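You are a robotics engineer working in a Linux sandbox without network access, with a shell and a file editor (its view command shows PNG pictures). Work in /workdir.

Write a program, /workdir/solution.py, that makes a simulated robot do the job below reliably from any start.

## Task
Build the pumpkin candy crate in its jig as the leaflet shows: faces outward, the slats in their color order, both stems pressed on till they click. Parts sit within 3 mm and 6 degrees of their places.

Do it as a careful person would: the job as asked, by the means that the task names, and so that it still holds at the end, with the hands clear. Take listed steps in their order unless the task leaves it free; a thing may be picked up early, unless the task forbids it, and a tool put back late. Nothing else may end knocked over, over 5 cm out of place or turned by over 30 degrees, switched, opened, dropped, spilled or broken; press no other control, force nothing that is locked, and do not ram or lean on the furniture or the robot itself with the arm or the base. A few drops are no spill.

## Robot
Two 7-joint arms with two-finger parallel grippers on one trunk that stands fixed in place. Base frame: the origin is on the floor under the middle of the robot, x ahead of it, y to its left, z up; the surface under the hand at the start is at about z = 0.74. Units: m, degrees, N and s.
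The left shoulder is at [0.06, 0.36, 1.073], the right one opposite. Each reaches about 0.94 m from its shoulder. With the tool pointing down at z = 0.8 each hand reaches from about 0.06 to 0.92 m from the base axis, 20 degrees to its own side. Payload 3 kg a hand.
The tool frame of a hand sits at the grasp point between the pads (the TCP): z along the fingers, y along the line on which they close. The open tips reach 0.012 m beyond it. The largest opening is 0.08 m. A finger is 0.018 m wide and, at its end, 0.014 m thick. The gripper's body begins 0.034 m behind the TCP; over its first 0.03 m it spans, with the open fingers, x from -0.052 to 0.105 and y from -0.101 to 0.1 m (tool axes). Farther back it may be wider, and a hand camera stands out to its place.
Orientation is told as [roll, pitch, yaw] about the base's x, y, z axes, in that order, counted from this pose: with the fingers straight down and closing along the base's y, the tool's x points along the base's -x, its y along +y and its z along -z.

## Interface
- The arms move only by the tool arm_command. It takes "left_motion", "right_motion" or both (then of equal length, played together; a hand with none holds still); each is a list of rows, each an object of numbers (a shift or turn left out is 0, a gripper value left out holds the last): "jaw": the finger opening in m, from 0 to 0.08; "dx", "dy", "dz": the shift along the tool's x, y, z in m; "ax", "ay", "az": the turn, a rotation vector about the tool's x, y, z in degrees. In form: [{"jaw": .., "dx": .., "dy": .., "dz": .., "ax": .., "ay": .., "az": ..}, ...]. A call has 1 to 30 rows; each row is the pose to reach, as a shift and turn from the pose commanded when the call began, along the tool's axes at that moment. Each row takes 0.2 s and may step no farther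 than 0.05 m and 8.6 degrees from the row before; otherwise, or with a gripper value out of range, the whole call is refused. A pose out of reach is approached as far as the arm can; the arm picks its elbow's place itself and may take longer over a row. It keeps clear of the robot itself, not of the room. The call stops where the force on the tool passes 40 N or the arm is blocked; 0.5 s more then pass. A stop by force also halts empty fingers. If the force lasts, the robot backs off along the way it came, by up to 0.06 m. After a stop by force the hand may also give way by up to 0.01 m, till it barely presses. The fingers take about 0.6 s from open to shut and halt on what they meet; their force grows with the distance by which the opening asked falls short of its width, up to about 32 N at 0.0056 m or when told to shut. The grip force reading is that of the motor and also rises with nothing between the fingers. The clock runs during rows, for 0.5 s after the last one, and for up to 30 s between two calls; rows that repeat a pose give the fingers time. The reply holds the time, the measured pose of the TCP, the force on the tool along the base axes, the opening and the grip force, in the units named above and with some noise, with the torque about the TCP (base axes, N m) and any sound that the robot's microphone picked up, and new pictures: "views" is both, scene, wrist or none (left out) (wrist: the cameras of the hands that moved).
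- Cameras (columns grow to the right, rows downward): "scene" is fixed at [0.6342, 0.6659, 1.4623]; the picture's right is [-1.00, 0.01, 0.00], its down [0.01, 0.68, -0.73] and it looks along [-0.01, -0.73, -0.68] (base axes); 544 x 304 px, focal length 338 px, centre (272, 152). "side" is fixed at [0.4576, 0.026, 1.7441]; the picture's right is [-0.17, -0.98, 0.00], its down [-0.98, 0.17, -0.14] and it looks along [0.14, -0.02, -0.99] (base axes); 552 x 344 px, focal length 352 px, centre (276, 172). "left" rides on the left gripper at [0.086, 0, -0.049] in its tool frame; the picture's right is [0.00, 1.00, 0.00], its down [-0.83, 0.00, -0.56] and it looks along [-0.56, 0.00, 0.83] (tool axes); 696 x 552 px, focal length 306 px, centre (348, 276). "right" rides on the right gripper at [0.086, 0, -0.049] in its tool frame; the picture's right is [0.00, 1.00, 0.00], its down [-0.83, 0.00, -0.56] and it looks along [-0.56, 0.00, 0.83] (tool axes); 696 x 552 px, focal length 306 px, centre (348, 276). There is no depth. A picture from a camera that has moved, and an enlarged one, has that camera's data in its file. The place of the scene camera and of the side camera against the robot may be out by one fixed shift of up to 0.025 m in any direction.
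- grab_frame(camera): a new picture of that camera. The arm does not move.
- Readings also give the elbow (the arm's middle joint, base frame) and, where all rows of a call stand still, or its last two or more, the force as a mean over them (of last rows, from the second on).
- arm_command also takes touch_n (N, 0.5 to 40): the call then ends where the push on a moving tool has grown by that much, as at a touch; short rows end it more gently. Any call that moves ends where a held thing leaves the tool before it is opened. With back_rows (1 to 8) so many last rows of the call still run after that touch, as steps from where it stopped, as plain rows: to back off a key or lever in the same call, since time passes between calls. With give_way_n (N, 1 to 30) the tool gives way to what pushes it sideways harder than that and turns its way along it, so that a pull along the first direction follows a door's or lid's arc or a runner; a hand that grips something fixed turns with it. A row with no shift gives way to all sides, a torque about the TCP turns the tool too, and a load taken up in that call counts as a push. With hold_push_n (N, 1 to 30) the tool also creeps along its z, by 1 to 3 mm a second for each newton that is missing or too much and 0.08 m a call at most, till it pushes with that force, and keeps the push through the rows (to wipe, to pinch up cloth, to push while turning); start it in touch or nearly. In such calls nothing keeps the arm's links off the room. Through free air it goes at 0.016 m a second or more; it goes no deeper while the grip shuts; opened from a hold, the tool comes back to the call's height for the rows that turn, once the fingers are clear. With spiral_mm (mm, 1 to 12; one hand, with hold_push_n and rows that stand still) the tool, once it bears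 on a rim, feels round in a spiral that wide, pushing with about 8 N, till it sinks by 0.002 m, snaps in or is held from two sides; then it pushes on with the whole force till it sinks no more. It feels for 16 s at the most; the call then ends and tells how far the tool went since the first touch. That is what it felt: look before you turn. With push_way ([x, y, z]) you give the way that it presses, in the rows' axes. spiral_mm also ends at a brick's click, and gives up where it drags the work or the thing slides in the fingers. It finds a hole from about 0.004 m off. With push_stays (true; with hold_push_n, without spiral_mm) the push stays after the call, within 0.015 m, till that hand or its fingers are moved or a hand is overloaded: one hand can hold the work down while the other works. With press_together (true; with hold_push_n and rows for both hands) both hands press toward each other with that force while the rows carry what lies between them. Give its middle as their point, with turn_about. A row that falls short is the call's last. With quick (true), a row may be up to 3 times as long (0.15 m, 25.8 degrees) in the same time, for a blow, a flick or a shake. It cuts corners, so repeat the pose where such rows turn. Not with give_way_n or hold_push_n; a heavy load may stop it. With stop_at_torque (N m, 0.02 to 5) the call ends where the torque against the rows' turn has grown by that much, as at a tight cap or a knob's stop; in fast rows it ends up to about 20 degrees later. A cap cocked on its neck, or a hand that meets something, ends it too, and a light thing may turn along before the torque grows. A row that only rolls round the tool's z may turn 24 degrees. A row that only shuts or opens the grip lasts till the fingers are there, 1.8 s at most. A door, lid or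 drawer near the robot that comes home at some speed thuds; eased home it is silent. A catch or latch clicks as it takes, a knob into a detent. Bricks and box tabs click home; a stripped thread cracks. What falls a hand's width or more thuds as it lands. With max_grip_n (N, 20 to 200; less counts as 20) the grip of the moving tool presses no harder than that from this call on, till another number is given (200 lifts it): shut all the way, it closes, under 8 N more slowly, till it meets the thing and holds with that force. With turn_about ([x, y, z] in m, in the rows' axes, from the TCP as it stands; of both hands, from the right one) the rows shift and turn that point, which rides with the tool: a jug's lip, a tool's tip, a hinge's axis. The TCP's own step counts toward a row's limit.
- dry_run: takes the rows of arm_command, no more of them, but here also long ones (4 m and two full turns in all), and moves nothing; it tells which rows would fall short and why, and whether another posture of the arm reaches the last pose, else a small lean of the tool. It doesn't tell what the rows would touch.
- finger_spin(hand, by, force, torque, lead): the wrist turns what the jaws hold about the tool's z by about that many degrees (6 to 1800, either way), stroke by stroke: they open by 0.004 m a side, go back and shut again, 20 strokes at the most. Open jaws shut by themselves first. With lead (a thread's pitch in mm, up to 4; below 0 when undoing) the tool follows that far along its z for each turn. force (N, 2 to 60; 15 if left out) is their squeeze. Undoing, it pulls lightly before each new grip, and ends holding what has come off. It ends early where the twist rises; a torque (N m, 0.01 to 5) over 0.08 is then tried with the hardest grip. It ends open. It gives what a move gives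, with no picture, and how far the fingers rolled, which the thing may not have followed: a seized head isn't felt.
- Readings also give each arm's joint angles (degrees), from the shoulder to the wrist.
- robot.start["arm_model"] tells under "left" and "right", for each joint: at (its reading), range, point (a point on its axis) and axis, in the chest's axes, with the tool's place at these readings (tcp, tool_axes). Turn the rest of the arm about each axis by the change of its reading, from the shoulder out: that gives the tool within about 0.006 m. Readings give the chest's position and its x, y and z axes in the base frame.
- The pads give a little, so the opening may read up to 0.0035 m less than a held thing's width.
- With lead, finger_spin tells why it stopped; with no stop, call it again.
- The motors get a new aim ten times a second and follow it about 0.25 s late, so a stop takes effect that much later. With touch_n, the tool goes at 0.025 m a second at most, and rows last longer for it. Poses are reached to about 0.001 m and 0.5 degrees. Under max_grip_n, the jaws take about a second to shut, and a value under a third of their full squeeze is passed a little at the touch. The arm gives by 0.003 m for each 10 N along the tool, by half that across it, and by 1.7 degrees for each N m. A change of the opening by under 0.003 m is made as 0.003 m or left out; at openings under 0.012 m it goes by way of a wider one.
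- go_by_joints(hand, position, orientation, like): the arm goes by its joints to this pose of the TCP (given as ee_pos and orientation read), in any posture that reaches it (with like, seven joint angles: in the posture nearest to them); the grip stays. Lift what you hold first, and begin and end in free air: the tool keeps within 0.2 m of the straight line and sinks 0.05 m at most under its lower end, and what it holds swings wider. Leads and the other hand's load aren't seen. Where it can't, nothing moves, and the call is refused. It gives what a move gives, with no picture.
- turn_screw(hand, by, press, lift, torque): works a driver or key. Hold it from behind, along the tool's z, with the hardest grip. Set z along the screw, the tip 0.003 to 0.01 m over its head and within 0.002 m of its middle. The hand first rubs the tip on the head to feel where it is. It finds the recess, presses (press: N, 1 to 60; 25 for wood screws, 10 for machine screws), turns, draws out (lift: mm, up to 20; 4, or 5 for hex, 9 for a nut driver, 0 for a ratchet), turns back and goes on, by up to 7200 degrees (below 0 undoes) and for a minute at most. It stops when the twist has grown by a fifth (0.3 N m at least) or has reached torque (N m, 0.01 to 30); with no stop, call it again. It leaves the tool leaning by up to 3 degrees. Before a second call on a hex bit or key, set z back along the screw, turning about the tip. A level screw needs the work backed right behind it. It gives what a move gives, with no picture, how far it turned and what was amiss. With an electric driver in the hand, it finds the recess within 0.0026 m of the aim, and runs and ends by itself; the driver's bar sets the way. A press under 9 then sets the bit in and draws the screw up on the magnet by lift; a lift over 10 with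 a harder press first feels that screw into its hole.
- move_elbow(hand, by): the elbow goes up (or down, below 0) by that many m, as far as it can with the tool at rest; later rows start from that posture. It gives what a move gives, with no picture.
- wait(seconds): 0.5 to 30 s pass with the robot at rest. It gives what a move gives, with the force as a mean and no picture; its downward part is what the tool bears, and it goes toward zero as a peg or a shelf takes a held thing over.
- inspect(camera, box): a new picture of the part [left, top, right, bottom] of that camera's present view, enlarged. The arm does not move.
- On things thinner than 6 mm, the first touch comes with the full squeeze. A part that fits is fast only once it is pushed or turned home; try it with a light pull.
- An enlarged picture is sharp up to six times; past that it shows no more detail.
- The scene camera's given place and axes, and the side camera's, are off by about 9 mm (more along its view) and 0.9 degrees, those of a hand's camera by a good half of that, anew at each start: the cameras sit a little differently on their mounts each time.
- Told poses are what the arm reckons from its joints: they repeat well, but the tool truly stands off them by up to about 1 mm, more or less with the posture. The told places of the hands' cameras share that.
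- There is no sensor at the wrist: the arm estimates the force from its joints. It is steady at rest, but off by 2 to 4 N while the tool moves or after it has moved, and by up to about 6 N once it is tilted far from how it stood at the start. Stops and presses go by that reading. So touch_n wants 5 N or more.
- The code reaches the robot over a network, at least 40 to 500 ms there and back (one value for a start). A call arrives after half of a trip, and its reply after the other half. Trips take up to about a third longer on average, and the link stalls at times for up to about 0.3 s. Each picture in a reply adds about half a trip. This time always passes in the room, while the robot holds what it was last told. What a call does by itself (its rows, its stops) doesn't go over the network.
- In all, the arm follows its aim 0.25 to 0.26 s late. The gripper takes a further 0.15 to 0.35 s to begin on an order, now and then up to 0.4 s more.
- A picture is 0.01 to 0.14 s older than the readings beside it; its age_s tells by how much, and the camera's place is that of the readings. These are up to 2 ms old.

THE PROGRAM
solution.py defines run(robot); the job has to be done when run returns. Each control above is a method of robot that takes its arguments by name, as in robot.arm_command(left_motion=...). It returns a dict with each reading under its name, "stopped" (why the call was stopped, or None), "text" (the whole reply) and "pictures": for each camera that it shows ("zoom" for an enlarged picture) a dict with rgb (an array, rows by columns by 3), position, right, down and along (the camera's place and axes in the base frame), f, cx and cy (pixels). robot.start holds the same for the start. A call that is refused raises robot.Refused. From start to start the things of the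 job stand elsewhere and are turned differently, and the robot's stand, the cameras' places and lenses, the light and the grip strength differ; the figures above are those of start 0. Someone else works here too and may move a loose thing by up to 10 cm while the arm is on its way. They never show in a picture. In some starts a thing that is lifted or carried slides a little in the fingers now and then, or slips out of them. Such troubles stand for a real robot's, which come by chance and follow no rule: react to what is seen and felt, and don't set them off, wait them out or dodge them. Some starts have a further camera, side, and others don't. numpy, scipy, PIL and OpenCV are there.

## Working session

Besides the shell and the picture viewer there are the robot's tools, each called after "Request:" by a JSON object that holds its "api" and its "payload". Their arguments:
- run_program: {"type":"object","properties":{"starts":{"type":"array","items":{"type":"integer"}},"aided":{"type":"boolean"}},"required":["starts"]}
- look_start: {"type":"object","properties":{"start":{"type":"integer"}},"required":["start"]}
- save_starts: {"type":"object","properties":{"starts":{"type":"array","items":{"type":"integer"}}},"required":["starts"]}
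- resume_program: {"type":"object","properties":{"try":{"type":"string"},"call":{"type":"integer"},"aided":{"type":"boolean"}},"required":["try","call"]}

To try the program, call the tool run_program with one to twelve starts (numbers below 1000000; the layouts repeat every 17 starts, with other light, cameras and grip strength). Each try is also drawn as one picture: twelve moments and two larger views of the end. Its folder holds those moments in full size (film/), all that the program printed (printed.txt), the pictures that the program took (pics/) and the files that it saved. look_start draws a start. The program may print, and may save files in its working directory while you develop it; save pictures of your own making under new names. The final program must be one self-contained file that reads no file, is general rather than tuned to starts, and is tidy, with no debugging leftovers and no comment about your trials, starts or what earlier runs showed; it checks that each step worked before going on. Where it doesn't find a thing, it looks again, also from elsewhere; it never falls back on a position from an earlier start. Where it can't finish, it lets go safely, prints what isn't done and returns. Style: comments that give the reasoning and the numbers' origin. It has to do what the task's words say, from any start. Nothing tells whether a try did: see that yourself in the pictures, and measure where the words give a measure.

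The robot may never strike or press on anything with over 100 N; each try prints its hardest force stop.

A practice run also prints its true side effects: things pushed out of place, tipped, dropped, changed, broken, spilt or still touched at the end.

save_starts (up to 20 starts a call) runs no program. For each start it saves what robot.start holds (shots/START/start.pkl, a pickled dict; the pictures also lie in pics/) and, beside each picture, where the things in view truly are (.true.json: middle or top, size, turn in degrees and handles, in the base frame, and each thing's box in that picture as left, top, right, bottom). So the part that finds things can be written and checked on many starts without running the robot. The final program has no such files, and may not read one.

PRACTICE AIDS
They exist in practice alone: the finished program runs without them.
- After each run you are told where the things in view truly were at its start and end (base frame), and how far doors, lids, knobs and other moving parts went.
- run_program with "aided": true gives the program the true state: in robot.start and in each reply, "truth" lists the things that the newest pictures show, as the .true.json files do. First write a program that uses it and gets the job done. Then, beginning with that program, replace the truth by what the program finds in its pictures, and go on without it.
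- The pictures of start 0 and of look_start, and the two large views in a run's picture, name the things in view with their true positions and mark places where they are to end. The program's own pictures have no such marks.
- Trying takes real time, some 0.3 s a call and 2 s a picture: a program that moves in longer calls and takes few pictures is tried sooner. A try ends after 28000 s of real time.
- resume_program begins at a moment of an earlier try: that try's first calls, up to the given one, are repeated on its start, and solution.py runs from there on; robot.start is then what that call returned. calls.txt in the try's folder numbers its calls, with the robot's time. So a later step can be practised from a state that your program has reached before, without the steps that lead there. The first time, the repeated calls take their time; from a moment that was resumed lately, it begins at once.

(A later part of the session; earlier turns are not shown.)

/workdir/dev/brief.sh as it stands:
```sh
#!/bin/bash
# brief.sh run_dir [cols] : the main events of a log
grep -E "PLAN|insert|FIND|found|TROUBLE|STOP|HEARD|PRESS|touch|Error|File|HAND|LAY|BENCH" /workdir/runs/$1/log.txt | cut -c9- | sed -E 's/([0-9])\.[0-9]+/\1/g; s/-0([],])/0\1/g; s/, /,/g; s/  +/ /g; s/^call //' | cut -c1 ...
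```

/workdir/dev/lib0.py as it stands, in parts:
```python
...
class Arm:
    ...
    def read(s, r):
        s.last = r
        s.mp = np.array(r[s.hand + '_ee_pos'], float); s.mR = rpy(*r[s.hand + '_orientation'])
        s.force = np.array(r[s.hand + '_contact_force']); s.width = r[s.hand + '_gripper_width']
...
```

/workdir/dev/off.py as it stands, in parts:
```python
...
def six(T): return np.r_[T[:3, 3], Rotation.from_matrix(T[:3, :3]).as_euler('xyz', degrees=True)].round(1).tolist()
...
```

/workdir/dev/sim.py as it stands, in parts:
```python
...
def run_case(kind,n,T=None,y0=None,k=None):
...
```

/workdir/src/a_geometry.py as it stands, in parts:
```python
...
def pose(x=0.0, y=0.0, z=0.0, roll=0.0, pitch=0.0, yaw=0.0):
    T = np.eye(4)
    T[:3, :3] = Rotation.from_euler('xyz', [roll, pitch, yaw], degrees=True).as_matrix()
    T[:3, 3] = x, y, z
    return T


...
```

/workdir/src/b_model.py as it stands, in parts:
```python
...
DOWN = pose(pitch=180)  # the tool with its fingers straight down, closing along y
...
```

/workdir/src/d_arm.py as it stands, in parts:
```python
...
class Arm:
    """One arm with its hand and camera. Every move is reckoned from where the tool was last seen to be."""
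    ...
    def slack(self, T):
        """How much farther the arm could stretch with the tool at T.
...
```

```bash
cd /workdir && cat > /tmp/t51.py <<'EOF'
import sys; sys.argv=sys.argv[:1]
exec(open('/workdir/dev/sim.py').read())
import traceback
f0=Arm.follow
def f(a,poses,**k):
    s=[round(a.slack(T)) for T in poses]
    if min(s)<-1: print(a.side,s,[x.name for x in traceback.extract_stack()[-5:-1]],six(poses[int(np.argmin(s))]@DOWN),file=sys.stderr)
    return f0(a,poses,**k)
Arm.follow=lambda a,p,jaw=None,touch=None:f(a,p,jaw=jaw,touch=touch)
run_case('slat',0,pose(0,186,2,38,2,88),10,2)
EOF
python3 /tmp/t51.py 2>&1 | tail & (timeout 500 python3 dev/sim.py stem 0 30 > /tmp/stem.txt 2>&1); wait; cut -c1-150 /tmp/stem.txt
```

```text
left [254, 245, 233, 218, 201, 182, 160, 137, 111, 84, 56, 26, -5, -5] ['grasp', 'travel', 'travel', '<lambda>'] [28.2, 140.2, 65.6, -25.2, -17.6, -79.2]
ok   slat 0 y0=10 k=2 [0, 186, 2, 38, 2, 88] 10s pickl6 REACH REACH hand6 ins
ok   stem 0 y0=60 k=12 [-132, -91, -7, -180, 77, -68] 17s pickr26 lay pickl26 ins
ok   stem 1 y0=-40 k=12 [-4, -135, -8, 0, 63, -64] 10s pickr31 lay pickl26 ins
ok   stem 2 y0=60 k=11 [-157, 0, -7, -180, 77, -145] 13s pickr26 lay pickl25 ins
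ok   stem 3 y0=60 k=11 [-108, 98, -7, 180, 77, 33] 12s pickl27 lay pickl25 ins
ok   stem 4 y0=10 k=12 [-168, -87, -7, 180, 77, -47] 18s pickl30 lay pickl26 ins
ok   stem 5 y0=10 k=12 [2, -137, -7, -180, 77, 156] 9s pickr37 lay pickr25 ins
ok   stem 6 y0=-40 k=12 [-273, -101, -16, -180, 77, -118] 1s pickr25 ins
ok   stem 7 y0=60 k=12 [-42, -118, 4, 180, 43, 97] 10s pickr26 lay pickr25 ins
ok   stem 8 y0=10 k=11 [-150, 158, -7, 180, 76, 28] 14s pickl37 lay pickl25 ins
ok   stem 9 y0=-40 k=12 [-239, -66, -16, 180, 77, -103] 15s pickl39 lay pickr25 ins
ok   stem 10 y0=60 k=12 [-220, -74, -11, 180, 87, -174] 1s pickr26 ins
ok   stem 11 y0=-90 k=11 [-94, 138, -7, -180, 77, -8] 14s pickr39 lay pickl25 ins
ok   stem 12 y0=10 k=11 [-155, 55, 7, -180, 79, -18] 1s pickr25 ins
ok   stem 13 y0=60 k=12 [-115, -108, -7, 180, 77, -174] 16s pickl26 lay pickr25 ins
ok   stem 14 y0=-90 k=12 [-228, -226, -16, 0, 85, 55] 14s pickr30 lay pickl26 ins
ok   stem 15 y0=60 k=12 [-125, -133, -7, 180, 77, -155] 30s pickr26 lay pickr25 ins
ok   stem 16 y0=10 k=12 [-98, -48, -7, 0, 87, 50] 18s pickr34 lay pickr25 ins
ok   stem 17 y0=10 k=12 [-200, -131, -7, 180, 77, 76] 1s pickl26 ins
ok   stem 18 y0=60 k=11 [-116, 135, -7, 180, 77, 170] 11s pickl26 lay pickl25 ins
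ok   stem 19 y0=10 k=11 [-60, 118, -11, 0, 43, -28] 23s pickr36 lay pickl25 ins
ok   stem 20 y0=60 k=11 [-54, 128, -8, 0, 68, -15] 20s pickl39 lay pickl25 ins
ok   stem 21 y0=-40 k=12 [-190, -18, -7, 180, 77, -134] 16s pickl26 lay pickr25 ins
ok   stem 22 y0=60 k=11 [-211, 91, -8, -180, 79, 176] 12s pickr26 lay pickl25 ins
ok   stem 23 y0=-90 k=12 [-102, -199, 11, -180, 77, -126] 10s pickr26 lay pickr25 ins
ok   stem 24 y0=-40 k=11 [-177, 104, -9, 0, 60, 4] 1s pickr26 ins
ok   stem 25 y0=10 k=11 [-167, 19, -7, -180, 77, 0] 15s pickl39 lay pickl25 ins
ok   stem 26 y0=60 k=11 [-106, 91, -7, -180, 77, -161] 13s pickl33 lay pickr25 ins
ok   stem 27 y0=-90 k=12 [-104, -139, -7, 180, 77, -26] 27s pickr28 lay pickl26 ins
ok   stem 28 y0=10 k=12 [-31, -111, 11, 180, 77, -6] 47s pickr39 lay !there is nowhere to la lay pickl26 lay pickr25 ins
ok   stem 29 y0=60 k=11 [-98, 109, -7, 180, 77, 46] 12s pickl27 lay pickr25 ins
```

```bash
cd /workdir && cat src/*.py > /tmp/final.py && python3 -m pyflakes /tmp/final.py; python3 -m pycodestyle --version; python3 -m black --version; awk 'length>120' /tmp/final.py | wc -l; awk 'length>120 {print FILENAME":"FNR": "$0}' src/*.py | cut -c5-
```

```text
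30
b_model.py:83:     return sum(by_the_tips, grips(np.ptp(y), [(0, z, cost + z / 8) for z in (2.5, 5.5, 10)], range(-45, 46, 15), frame, slant < 1))
b_model.py:126:     Kind('slat', SLAT, grips(6, [(x, z, x / 20 + z - 9) for x in (0, 20, 32, 41, 47) for z in (9, 12)], range(-20, 21, 5))
b_model.py:128:          + grips(26, [(x, z, 8 + abs(x - 50) / 10 + z / 2) for x in (0, 25, 50, 72) for z in (5, 10, 13)], range(-60, 61, 15), pose(roll=90)),
b_model.py:138:     Kind('stem', STEM, grips(23, [(0, 21, 0)], TILTS[:3]) + grips(25, [(0, 19, 3)], (-20, -32, -45)) + grips(25, [(-6, 17, 0)], (-58, -66)) + stem_grips(inv(LYING) @ pose(-10, 0, 11)),
c_vision.py:98:         self.peak = np.pad((np.diff(self.contrast)[:, :-1] > 0) & (np.diff(self.contrast)[:, 1:] <= 0), ((0, 0), (1, 1)))
c_vision.py:182:         rays = np.dstack([(uv - view.centre) / view.f, np.ones(uv.shape[:2])]) @ (view.tool.world @ view.mount.T)[:3, :3].T
c_vision.py:205:         contrast = 2.5 * blur * np.linalg.norm(np.gradient(cv2.GaussianBlur(view.image, (0, 0), blur), axis=(0, 1)), axis=(0, 3))
c_vision.py:240:     painted, rim = 0.95 * (part.shape.extremes(40, part.shape.paint) - part.middle), part.shape.extremes(50) - part.middle
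d_arm.py:22:         shoulder = np.array(start['chest position']) + start['arm_model'][side]['point'][0] @ np.array(start['chest axes'])
d_arm.py:31:         self.position, self.orientation, self.joints = (reply[f'{self.side}_{key}'] for key in ('ee_pos', 'orientation', 'joint angles'))
e_plan.py:77:         self.grips = [replace(grip, T=turn @ grip.T @ pose(roll=skew), cost=grip.cost + abs(skew) / 5, gap=gap, skew=skew)
e_plan.py:82:                 self.grips += [replace(grip, gap=gap, cost=grip.cost + 1 + abs(roll) / 4, true=False) for grip in stem_grips(frame)]
e_plan.py:92:         if clearance(hand(Body(T @ grip.T), grip.width)[:2], self.bodies, 1) < 0:  # the fingers would shut on something else
e_plan.py:117:                 yield from (replace(plan, cost=cost + 0.75 * drop, seat=seat, turn=turn, drop=drop) for drop in seat.drops)
e_plan.py:164:             ways = [way for grip in self.part.kind.grips for way in self.placings(Plan(arm, grip, np.eye(4), grip.cost), seats)
e_plan.py:166:             roomy = (way for way in sorted(ways, key=attrgetter('cost')) if self.crowding(way.grip, way.goal(way.drop)) < np.inf)
e_plan.py:167:             found += [(arm, replace(way.grip, T=turn @ way.grip.T)) for way in islice(roomy, 12) for turn in self.part.kind.turns]
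e_plan.py:184:             yield pose(*(back - centre - way * (4 + (tips @ way).max()))[:2], tail[:, 2].min() + 1.5 - tips[:, 2].min()) @ R
e_plan.py:187:         """A push that slides a hemmed-in part to where it can be taken: the arm, its pose before the push, and the shift."""
e_plan.py:197:             if abs(axis[2]) > 0.5 or np.ptp(X @ way) < np.ptp(X[:, 2]) + 2 and part.kind.name != 'stem':  # it would roll off
e_plan.py:199:             pushers = [(arm, T) for T, arm in product(self.pushers(way), arms) if self.crowding(Grip(inv(start) @ T, 0, gap=0), start) < np.inf]
f_job.py:21:         self.fixtures = [self.floor, self.board, self.rack, self.rests] + [Body(np.eye(4), s) for s in (CLEATS, RAILS, TABLE)]
f_job.py:127:             for target, heading, slope in (((-60, 130 * s, 0), 0, 56), ((-30, 330 * s, 0), -20 * s, 70), ((-60, 200 * s, 0), -75 * s, 45),
f_job.py:150:         for play, spans in (((0.01, 0.01, 0, 0, 0, 0), (0,)), ((6, 6, 0, 0, 0, 1), (16, 6, 0)), ((30, 30, 0, 0, 0, 3), (70, 25, 8, 0))):
f_job.py:153:             fits.append((np.mean([support(views, body, self.scene()) for body in (self.board, self.rack)]) - 0.1 * bool(fits), self.stand.T))
f_job.py:220:         """Fits the part from a guessed pose, and gives its support and pose. A wrong guess must not bend the next one."""
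f_job.py:410:         seen, T = max((self.trial(part, views, swing @ start, GRIP_PLAY) for swing in wheeled(6, *range(-120, 121, 15))),
f_job.py:464:                     or planner.relay(arm, other, finishers=planner.finishers([arm], seats)) or planner.relay(arm, other))
f_job.py:569:         yield self.stems, [Seat(lambda s=s: max((end.world @ STEM_HOLE for end in self.ends), key=lambda T: s * T[1, 3]),
f_job.py:613:                 plan = not twin.lost and Planner(twin, self.scene(twin, part)).fetch(self.arms, [replace(other, cost=0)])
python3.13: No module named pyflakes
python3.13: No module named pycodestyle
python3.13: No module named black
```

```bash
cd /workdir && grep -h TROUBLE runs/02[56]_*/log.txt | sed -E 's/.*TROUBLE //' | cut -c1-60 | sort | uniq -c | sort -rn; grep -n -B3 "not where it was" runs/025_*/log.txt | cut -c1-220 | head -30
```

```text
     81 it slipped from the fingers
     40 it is nowhere to be seen
     20 no hand can get at it
      8 the stem could not be put in place
      7 the left arm did not get there: out of reach
      6 there is no free way for the right hand
      5 there is nowhere to lay it
      5 the fingers did not close on it
      5 it will not go in
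      2 the right arm did not get there: stopped in row 8 (right han
      2 the green slat could not be put in place
      2 the black slat could not be put in place
      2 it is not where it was
      2 it is not seen in the fingers
      1 the right arm did not get there: stopped in row 6 (right han
      1 the right arm did not get there: stopped in row 5 (right han
      1 the end could not be put in place
      1 it will not line up
```

```bash
cd /workdir && for m in "not where it was" "did not close" "will not go in"; do echo "#### $m"; for f in $(grep -l "TROUBLE.*$m" runs/02[56]_*/log.txt); do d=$(basename $(dirname $f)); echo "== $d"; dev/brief.sh $d 150 | grep -B2 -A3 "$m" | grep -v "HEARD" | head -14; done; done
```

```text
#### not where it was
== 026_start49
 touch left [0 0 1]
886 PLAN stem right cost 16 drop 0 w 33 grip [-9,0,8,-126,36,54] from [-132,-143,1,0,15,90] to [-190,85,0,-3,18,-13] slack 194 103
888 TROUBLE it is not where it was
891 FIND stem
 found [-113,-121,-6,180,76,101] axis [ 0 -0 0]
 found centre [-111. -130. -8.] truth [([-111,-129,-9],24,103)]
== 026_start56
776 insert dowel right cost 0 drop 0 w 12 grip [0,0,1,0,0,0] from [-155,0,21,0,0,89] to [0,0,105,0,0,90] slack 201 65
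818 PLAN stem right cost 7 drop 0 w 26 grip [0,0,1,180,29,156] from [-61,-122,6,0,-30,75] to None slack 185 185
820 TROUBLE it is not where it was
823 FIND stem
 found [-113,-21,-6,-180,76,143] axis [ 0 -0 0]
 found centre [-106. -27. -8.] truth [([-105,-27,-9],-166,103)]
#### did not close
== 026_start56
 found centre [-73. -2. 15.] truth [([-73,-2,14],-57,115)]
402 PLAN green slat left cost 18 drop 0 w 26 grip [25,-13,0,90,0,0] from [-67,-21,34,27,-20,-56] to None slack 92 92
409 TROUBLE the fingers did not close on it
412 FIND green slat
 found [-80,-3,11,-64,-17,-57] axis [0 0 0 ]
 found centre [-81. -3. 11.] truth [([-81,-3,11],-57,114)]
== 026_start57
 found centre [-24. 132. -7.] truth [([-24,132,-7],90,109)]
971 PLAN stem left cost 21 drop 1 w 25 grip [-6,0,17,0,-58,0] from [-24,141,-4,0,51,90] to [-5,86,130,0,-57,0] slack 115 206
979 TROUBLE the fingers did not close on it
983 FIND stem
 found [107,147,-6,-180,76,73] axis [-0 -0 0]
 found centre [105. 139. -9.] truth [([104,139,-9],-70,103)]
1043 PLAN stem left cost 11 drop 0 w 31 grip [-9,1,8,-140,-36,145] from [105,136,0,0,-30,-75] to [-189,-85,0,0,-30,-88] slack 20 210
 touch left [-0 -1 0]
1050 TROUBLE the fingers did not close on it
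1053 FIND stem
 found [107,147,-6,-180,76,73] axis [-0 -0 0]
 found centre [105. 139. -9.] truth [([104,139,-9],-70,103)]
--
 found centre [-189. -89. -8.] truth [([-189,-89,-9],120,103)]
== 026_start58
 found centre [ 2. 77. 122.] truth [([6,77,115],-86,90)]
676 PLAN purple slat left cost 12 drop 0 w 6 grip [68,0,9,0,-45,180] from [0,144,130,-32,-39,-63] to None slack 49 49
683 TROUBLE the fingers did not close on it
686 FIND purple slat
 found [5,86,115,88,-3,114] axis [0 0 0]
 found centre [ 5. 87. 115.] truth [([9,77,115],-70,90)]
#### will not go in
== 026_start48
496 HANDOVER divider right cost 9 drop 10 w 6 grip [-22,0,73,0,0,180] from [-196,17,158,-45,0,-169] to [-22,-24,83,0,0,180] slack 251 76
513 insert divider right cost 8 drop 10 w 6 grip [-22,0,73,0,0,180] from [-195,17,158,-44,0,-169] to [-22,-24,83,0,0,180] slack 248 76
591 TROUBLE it will not go in
598 insert divider right cost 11 drop 10 w 6 grip [-20,0,73,0,-2,179] from [-128,-270,213,0,0,45] to [20,-23,83,0,-2,0] slack 228 42
639 PLAN dowel right cost 2 drop 0 w 12 grip [0,0,1,0,0,0] from [-156,0,-3,0,0,90] to [0,0,105,0,0,89] slack 175 46
646 insert dowel right cost 0 drop 0 w 12 grip [0,0,1,0,0,0] from [-155,0,21,0,0,89] to [0,0,105,0,0,89] slack 180 46
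== 026_start50
 touch right [ 0 0 -1]
 touch right [-1 0. -1]
148 TROUBLE it will not go in
154 insert end right cost 2 drop 0 w 20 grip [0,0,98,0,-31,0] from [-128,-270,205,0,0,45] to [0,82,98,0,-31,0] slack 214 30
197 PLAN stem right cost 8 drop 0 w 26 grip [-9,0,8,0,88,-180] from [80,-140,0,0,-15,55] to [-112,-80,1,0,-15,0] slack 18 166
206 BENCH DROP stem at [87,-132,73,-179,77,56] 2 17
== 026_start51
1224 HANDOVER divider right cost 10 drop 10 w 6 grip [-22,0,73,0,0,180] from [-196,-31,160,-45,0,-169] to [-22,24,83,0,0,180] slack 250 31
1241 insert divider right cost 9 drop 10 w 6 grip [-22,0,73,0,0,180] from [-197,-31,160,-45,0,-169] to [-22,24,83,0,0,180] slack 252 31
1313 TROUBLE it will not go in
1321 insert divider right cost 14 drop 10 w 6 grip [-21,0,73,-1,-1,-180] from [-128,-270,214,0,0,45] to [-21,24,83,-1,-1,-180] slack 222 28
1381 TROUBLE it will not go in
 touch right [-2 0 0]
1393 LAY [-130,138,136,0,0,134]
1393 FIND divider
--
1448 HANDOVER divider right cost 10 drop 10 w 6 grip [22,0,73,0,0,0] from [-196,-30,162,-45,0,-169] to [-22,24,83,0,0,180] slack 250 31
1465 insert divider right cost 9 drop 10 w 6 grip [22,0,73,0,0,0] from [-198,-29,162,-45,0,-169] to [-22,24,83,0,0,180] slack 253 31
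1519 TROUBLE it will not go in
1527 insert divider right cost 13 drop 10 w 6 grip [22,0,72,0,0,0] from [-127,-270,214,0,0,45] to [-22,24,82,0,0,179] slack 220 30
1564 FIND black slat
```

```bash
cd /workdir && awk '/call 1241/,/call 1321/' runs/026_start51/log.txt | cut -c9-200 | sed -E 's/ +/ /g' | awk '/ v[0-9]+ sup/{printf "%s %s %s | ", $1,$3,substr($0,index($0,"bias")); next} {print}' | cut -c1-200; echo; awk '/call 1527/,/call 1564/' runs/026_start51/log.txt | cut -c9-200 | sed -E 's/ +/ /g' | awk '/ v[0-9]+ sup/{printf "%s %s %s | ", $1,$3,substr($0,index($0,"bias")); next} {print}' | cut -c1-200
```

```text
call 1241 insert divider right cost 9.0 drop 10 w 6 grip [-22.0, 0.0, 73.0, 0.0, -0.0, 180.0] from [-197.2, -31.7, 160.7, -45.5, 0.1, -169.9] to [-22.0, 24.0, 83.0, 0.0, -0.0, 180.0] slack 252
v169 0.55 bias [ 2.4 -0.4 -1.2] [-1.1 -2.2 -0.4] |  off seat [ -1.5 1.2 106.9 -0.4 -0.6 0.1] in hand [-0.6 0.3 1.6 -0.4 0.4 -0.2] w 5.3 F [ 0. 0.53 -0.87]
v170 0.55 bias [ 2.6 -0.2 -0.8] [-0.9 -1.7 -0.7] |  off seat [-0.3 -0.2 96.9 -0.1 0.3 0.1] in hand [-0.9 0.3 1.7 -0.4 0.5 -0.2] w 5.3 F [ 0.11 0.49 -0.87]
v171 0.67 bias [1.4 0.3 1. ] [-0.3 -1.5 0.1] |  off seat [ 2.8 0.3 18.2 0.1 -2.1 0. ] in hand [-0.9 0.5 1.2 -0.3 2.5 -0.1] w 5.3 F [-0.39 0.58 -1.5 ]
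v172 0.69 bias [0.7 0.7 0. ] [-0.4 -1.1 0.3] |  off seat [ 0.5 -0.6 18.5 -0.1 0.1 -0. ] in hand [-0.4 0.5 0.7 -0.2 2.3 -0.1] w 5.3 F [-0.01 0.16 -0.1 ]
v173 0.68 bias [0.8 0.6 0.2] [-0.5 -1.2 0.4] |  off seat [ 0.3 -0.7 17.4 -0.2 0.3 -0. ] in hand [-0.4 0.5 0.8 -0.2 2.2 -0.1] w 5.3 F [-1.1 1.7 -1.61]
v174 0.69 bias [0.4 1.2 0.2] [ 0.1 -1.3 0.3] |  off seat [-0.1 0.8 18.6 0.4 -0.3 -0.1] in hand [-0.5 0.5 0.8 -0.3 2.5 -0.1] w 5.3 F [-1.03 -0.37 -1.3 ]
v175 0.68 bias [0. 1.3 0.2] [-0.3 -1.1 0.3] |  off seat [-0. -0.1 17.5 -0.2 0.3 -0.1] in hand [-0.4 0.5 0.7 -0.2 2.3 -0.1] w 5.3 F [-1. 0.49 -1.71]
v176 0.68 bias [ 0.1 1.2 -0.1] [-0.1 -1.1 0.4] |  off seat [ 0.4 -0.2 15. -0.6 0.3 -0.1] in hand [-0.3 0.4 0.6 -0.6 2.2 -0.1] w 5.3 F [-2.32 -0.3 6.26]
v177 0.68 bias [-0.1 1.9 0. ] [ 0.1 -1. 0.3] |  off seat [-0.8 -0.3 19.7 -0.6 1. -0. ] in hand [-0.3 0.4 0.7 -0.6 1.7 -0.1] w 5.3 F [ 0.64 0.33 -0.35]
v178 0.67 bias [-0. 1.9 0.1] [ 0.2 -1.1 0.8] |  off seat [-0.4 -0.8 18.6 0.1 -0.1 -0.1] in hand [-0.4 0.4 0.7 -0.5 2. -0.1] w 5.3 F [-0.27 0.77 -1.01]
v179 0.69 bias [-0.2 2. 0. ] [ 0. -1. 0.6] |  off seat [ 0.5 0.3 17.6 0.1 -0.1 -0.1] in hand [-0.3 0.4 0.5 -0.5 1.9 -0.1] w 5.3 F [-0.13 -0.11 -0.3 ]
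v180 0.69 bias [-0.2 2. 0. ] [ 0.1 -0.9 0.6] |  off seat [ 0.7 0.3 17.6 0.1 -0.3 -0.1] in hand [-0.4 0.4 0.6 -0.5 2.1 -0.1] w 5.3 F [-0.09 -0.19 -0.31]
v181 0.69 bias [-0.2 2. -0. ] [-0. -1. 0.8] |  off seat [-0.7 0.4 18.6 0.1 0.3 0.4] in hand [-0.3 0.4 0.6 -0.5 1.9 -0.1] w 5.3 F [-0.69 0.93 -0.13]
v182 0.68 bias [-0.3 2. -0.1] [-0.1 -1.2 0.5] |  off seat [-0.6 -0.2 17.6 -0.3 0.2 -0.1] in hand [-0.3 0.5 0.5 -0.4 2. -0.1] w 5.3 F [-0.54 0.54 -0.05]
v183 0.70 bias [-0.3 1.6 -0.3] [ 0.1 -1. 0.6] |  off seat [-0.5 -0.2 14.9 -0.6 0.7 -0.2] in hand [-0. 0.4 0.4 -0.8 1.5 -0. ] w 5.3 F [-1.36 -0.6 7.57]
v184 0.69 bias [-0.2 1.7 -0.1] [-0.3 -1.3 0.4] |  off seat [-0.6 -0.6 20. -0.4 0.5 -0.1] in hand [-0.2 0.5 0.4 -0.4 1.5 -0.1] w 5.3 F [-1.02 1.26 -0.63]
v185 0.70 bias [-0.1 1.8 -0.2] [-0.2 -1. 0.6] |  off seat [ 0.6 0.1 18.6 0. -0.4 -0. ] in hand [-0.2 0.4 0.4 -0.4 1.8 -0.1] w 5.3 F [ 0.06 1.46 -1.1 ]
v186 0.69 bias [-0.3 1.7 -0.2] [-0.2 -1. 0.6] |  off seat [-0.2 0.1 18.2 0. 0.3 -0.1] in hand [-0.2 0.4 0.4 -0.4 1.6 -0.1] w 5.3 F [-1.17 0.91 -1.69]
v187 0.69 bias [-0.3 1.4 -0.3] [-0.2 -0.9 0.5] |  off seat [ 0.3 -0.2 15.1 -0.4 0.2 -0.2] in hand [-0.2 0.4 0.4 -0.9 1.6 0. ] w 5.3 F [-2.1 -0.54 7.87]
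v188 0.68 bias [-0.3 1.5 -0.2] [-0.4 -1. 0.4] |  off seat [-0.6 -0.4 19.4 -0.3 0.2 -0.1] in hand [-0.2 0.4 0.3 -0.8 1.6 -0. ] w 5.3 F [-0.81 -0.36 -1.12]
v189 0.70 bias [-0.3 1.2 -0.3] [-0.3 -1.1 0.3] |  off seat [ 0.3 0.2 18.1 0.3 -0.1 -0.1] in hand [-0.2 0.4 0.3 -0.8 1.5 -0. ] w 5.3 F [-0.97 1.93 -0.22]
v190 0.68 bias [-0.3 1.1 -0.4] [-0.4 -0.9 0.6] |  off seat [ 1.2 -0.1 15.3 -0.1 -0.4 -0.2] in hand [-0.2 0.4 0.3 -1.2 1.7 0. ] w 5.3 F [-1.95 -0.23 6.56]
v191 0.70 bias [-0.2 1.2 -0.4] [-0.5 -1.2 0.7] |  off seat [-0.3 -0.1 19.7 -0.1 -0. -0.1] in hand [-0.2 0.4 0.3 -1.1 1.4 -0. ] w 5.3 F [-0.81 0.5 0.24]
call 1313 TROUBLE it will not go in
with the divider: it will not go in.
 regroup [751.0, 10.0, 768.5, 0.0, -0.1, 0.0]
call 1321 insert divider right cost 14.5 drop 10 w 6 grip [-21.8, 0.4, 73.3, -1.1, -1.4, -180.0] from [-128.9, -270.3, 214.0, 0.2, 0.1, 45.3] to [-21.8, 24.4, 83.3, -1.1, -1.4, -180.0] slack 2

call 1527 insert divider right cost 13.4 drop 10 w 6 grip [22.2, -0.4, 72.4, -0.6, -0.5, -0.1] from [-127.8, -270.0, 214.9, 0.0, 0.3, 45.4] to [-22.2, 24.4, 82.4, -0.6, -0.5, 179.9] slack 220 
v242 0.57 bias [ 0.2 0.7 -0. ] [-0.5 -0.1 0.6] |  off seat [ -2.1 0.8 106.5 0.3 1.7 -0.2] in hand [ 0.3 -0.1 0.4 0.2 -1.5 0.1] w 5.3 F [-0.96 0.79 0.1 ]
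v243 0.56 bias [ 0.7 0.7 -0.2] [-0.4 -0.4 0.3] |  off seat [ 0.4 0.7 97.4 -0. -0.2 0.2] in hand [ 0.1 -0.1 0.5 0.2 -1.4 0.1] w 5.3 F [-0.35 -0.01 -0.34]
v244 0.56 bias [ 0.8 0.7 -0.3] [-1. -0.7 0.3] |  off seat [-0.2 -0.3 96.5 -0. 0.3 0.3] in hand [ 0.3 -0.1 0.5 0.2 -1.5 0. ] w 5.3 F [-0.62 0.56 -0.97]
v245 0.69 bias [ 0.4 0.7 -0.7] [-0.8 -0.5 0.5] |  off seat [ 0.2 0.3 18.4 -0. -0.1 -0.1] in hand [ 0.5 -0.1 0.2 0.2 -1.2 -0. ] w 5.3 F [ 0.55 0.62 -0.16]
v246 0.68 bias [ 0. 0.7 -0.8] [-0.7 -0.6 0.5] |  off seat [ 2.1 -0.7 11.3 -0.7 -0.8 -0.3] in hand [ 1.2 -0.1 -0.8 -0.3 -0.8 0.1] w 5.3 F [ 0.01 0.07 -0.5 ]
v247 0.63 bias [ 0.8 0.8 -0.6] [-0.8 -0.9 1. ] |  close-ups of [ 0 0 70] 4
v248 0.00 bias [0. 0. 0.] [0. 0. 0.] | REVIEW [('end', 1339, np.float64(0.46)), ('end', 1284, np.float64(0.45)), ('bla', 386, np.float64(0.13)), ('bla', 248, np.float64(0.45)), ('gre', 436, np.float64
call 1564 FIND black slat
```

View /workdir/runs/026_start51/v176.jpg

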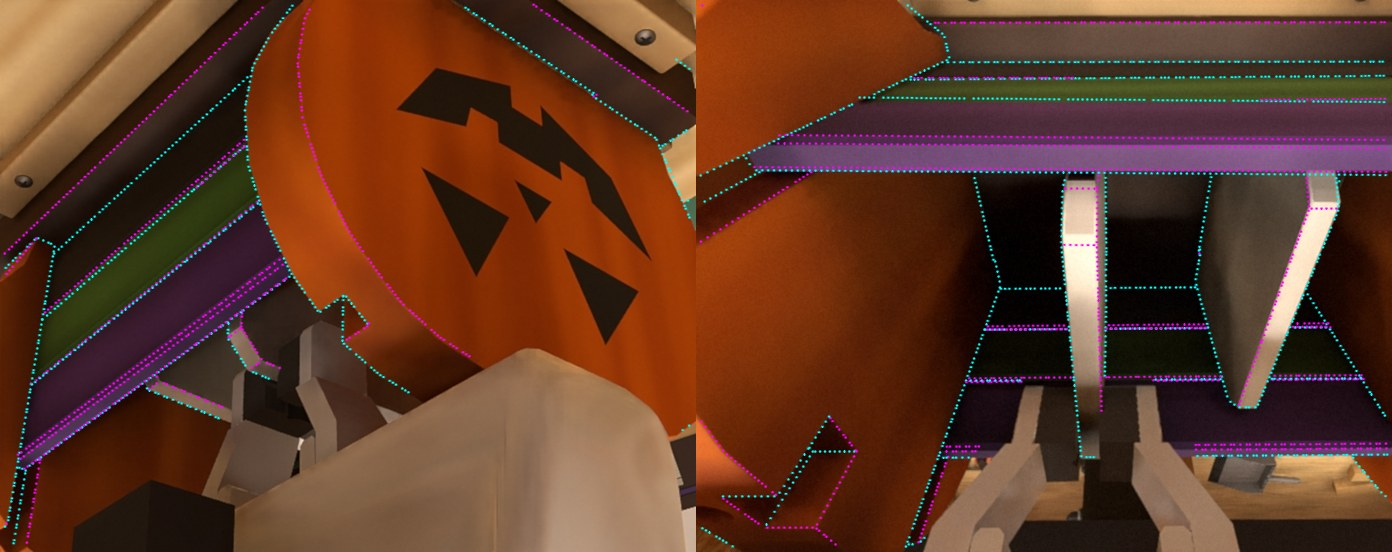

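```bash
cd /workdir && for d in runs/025_*; do awk -v d=$(basename $d) '/ insert /{if(n)printf "%s:%d ",nm,c; n=1; nm=substr($6,1,3); c=0} /off seat/{c++} END{printf "%s:%d\n",nm,c}' <(cut -c1-200 $d/log.txt | sed -E 's/^\[ *[0-9]+\]/[ x ]/' | sed -E 's/^\[ x \]/a b/'); done
```

```text
end:6 end:3 bla:4 bla:6 gre:5 gre:7 pur:5 pur:4 div:5 div:4 dow:4 ste:3 ste:3
end:7 end:3 bla:4 bla:4 gre:4 gre:4 pur:6 pur:6 div:6 div:7 dow:3 ste:3 ste:5
end:5 end:7 bla:4 bla:5 gre:4 gre:4 pur:5 pur:8 div:7 div:6 dow:4 ste:3 ste:3
:0
end:4 end:3 bla:1 bla:7 bla:5 gre:4 gre:6 pur:4 pur:4 div:5 div:5 dow:3 ste:0
end:4 end:3 bla:4 bla:1 bla:4 gre:5 gre:4 pur:5 pur:4 div:7 div:4 dow:3 ste:3 ste:3
end:4 end:3 bla:4 bla:4 gre:4 gre:0 gre:0 gre:5 pur:4 pur:4 div:5 div:7 dow:3 ste:3 ste:3
end:3 end:3 bla:4 bla:4 gre:4 gre:4 pur:4 pur:4 div:5 div:5 dow:3 ste:5 ste:3
end:5 end:4 bla:4 bla:4 gre:4 gre:4 pur:4 pur:4 div:6 div:8 dow:3 ste:3 ste:3
end:3 end:4 bla:4 bla:0
end:4 end:4 bla:4 bla:6 gre:4 gre:7 pur:4 pur:6 div:5 div:7 dow:3 ste:0
end:4 end:5 bla:4 bla:5 gre:7 gre:5 pur:7 pur:4 div:5 div:10 dow:4 ste:3 ste:3
```

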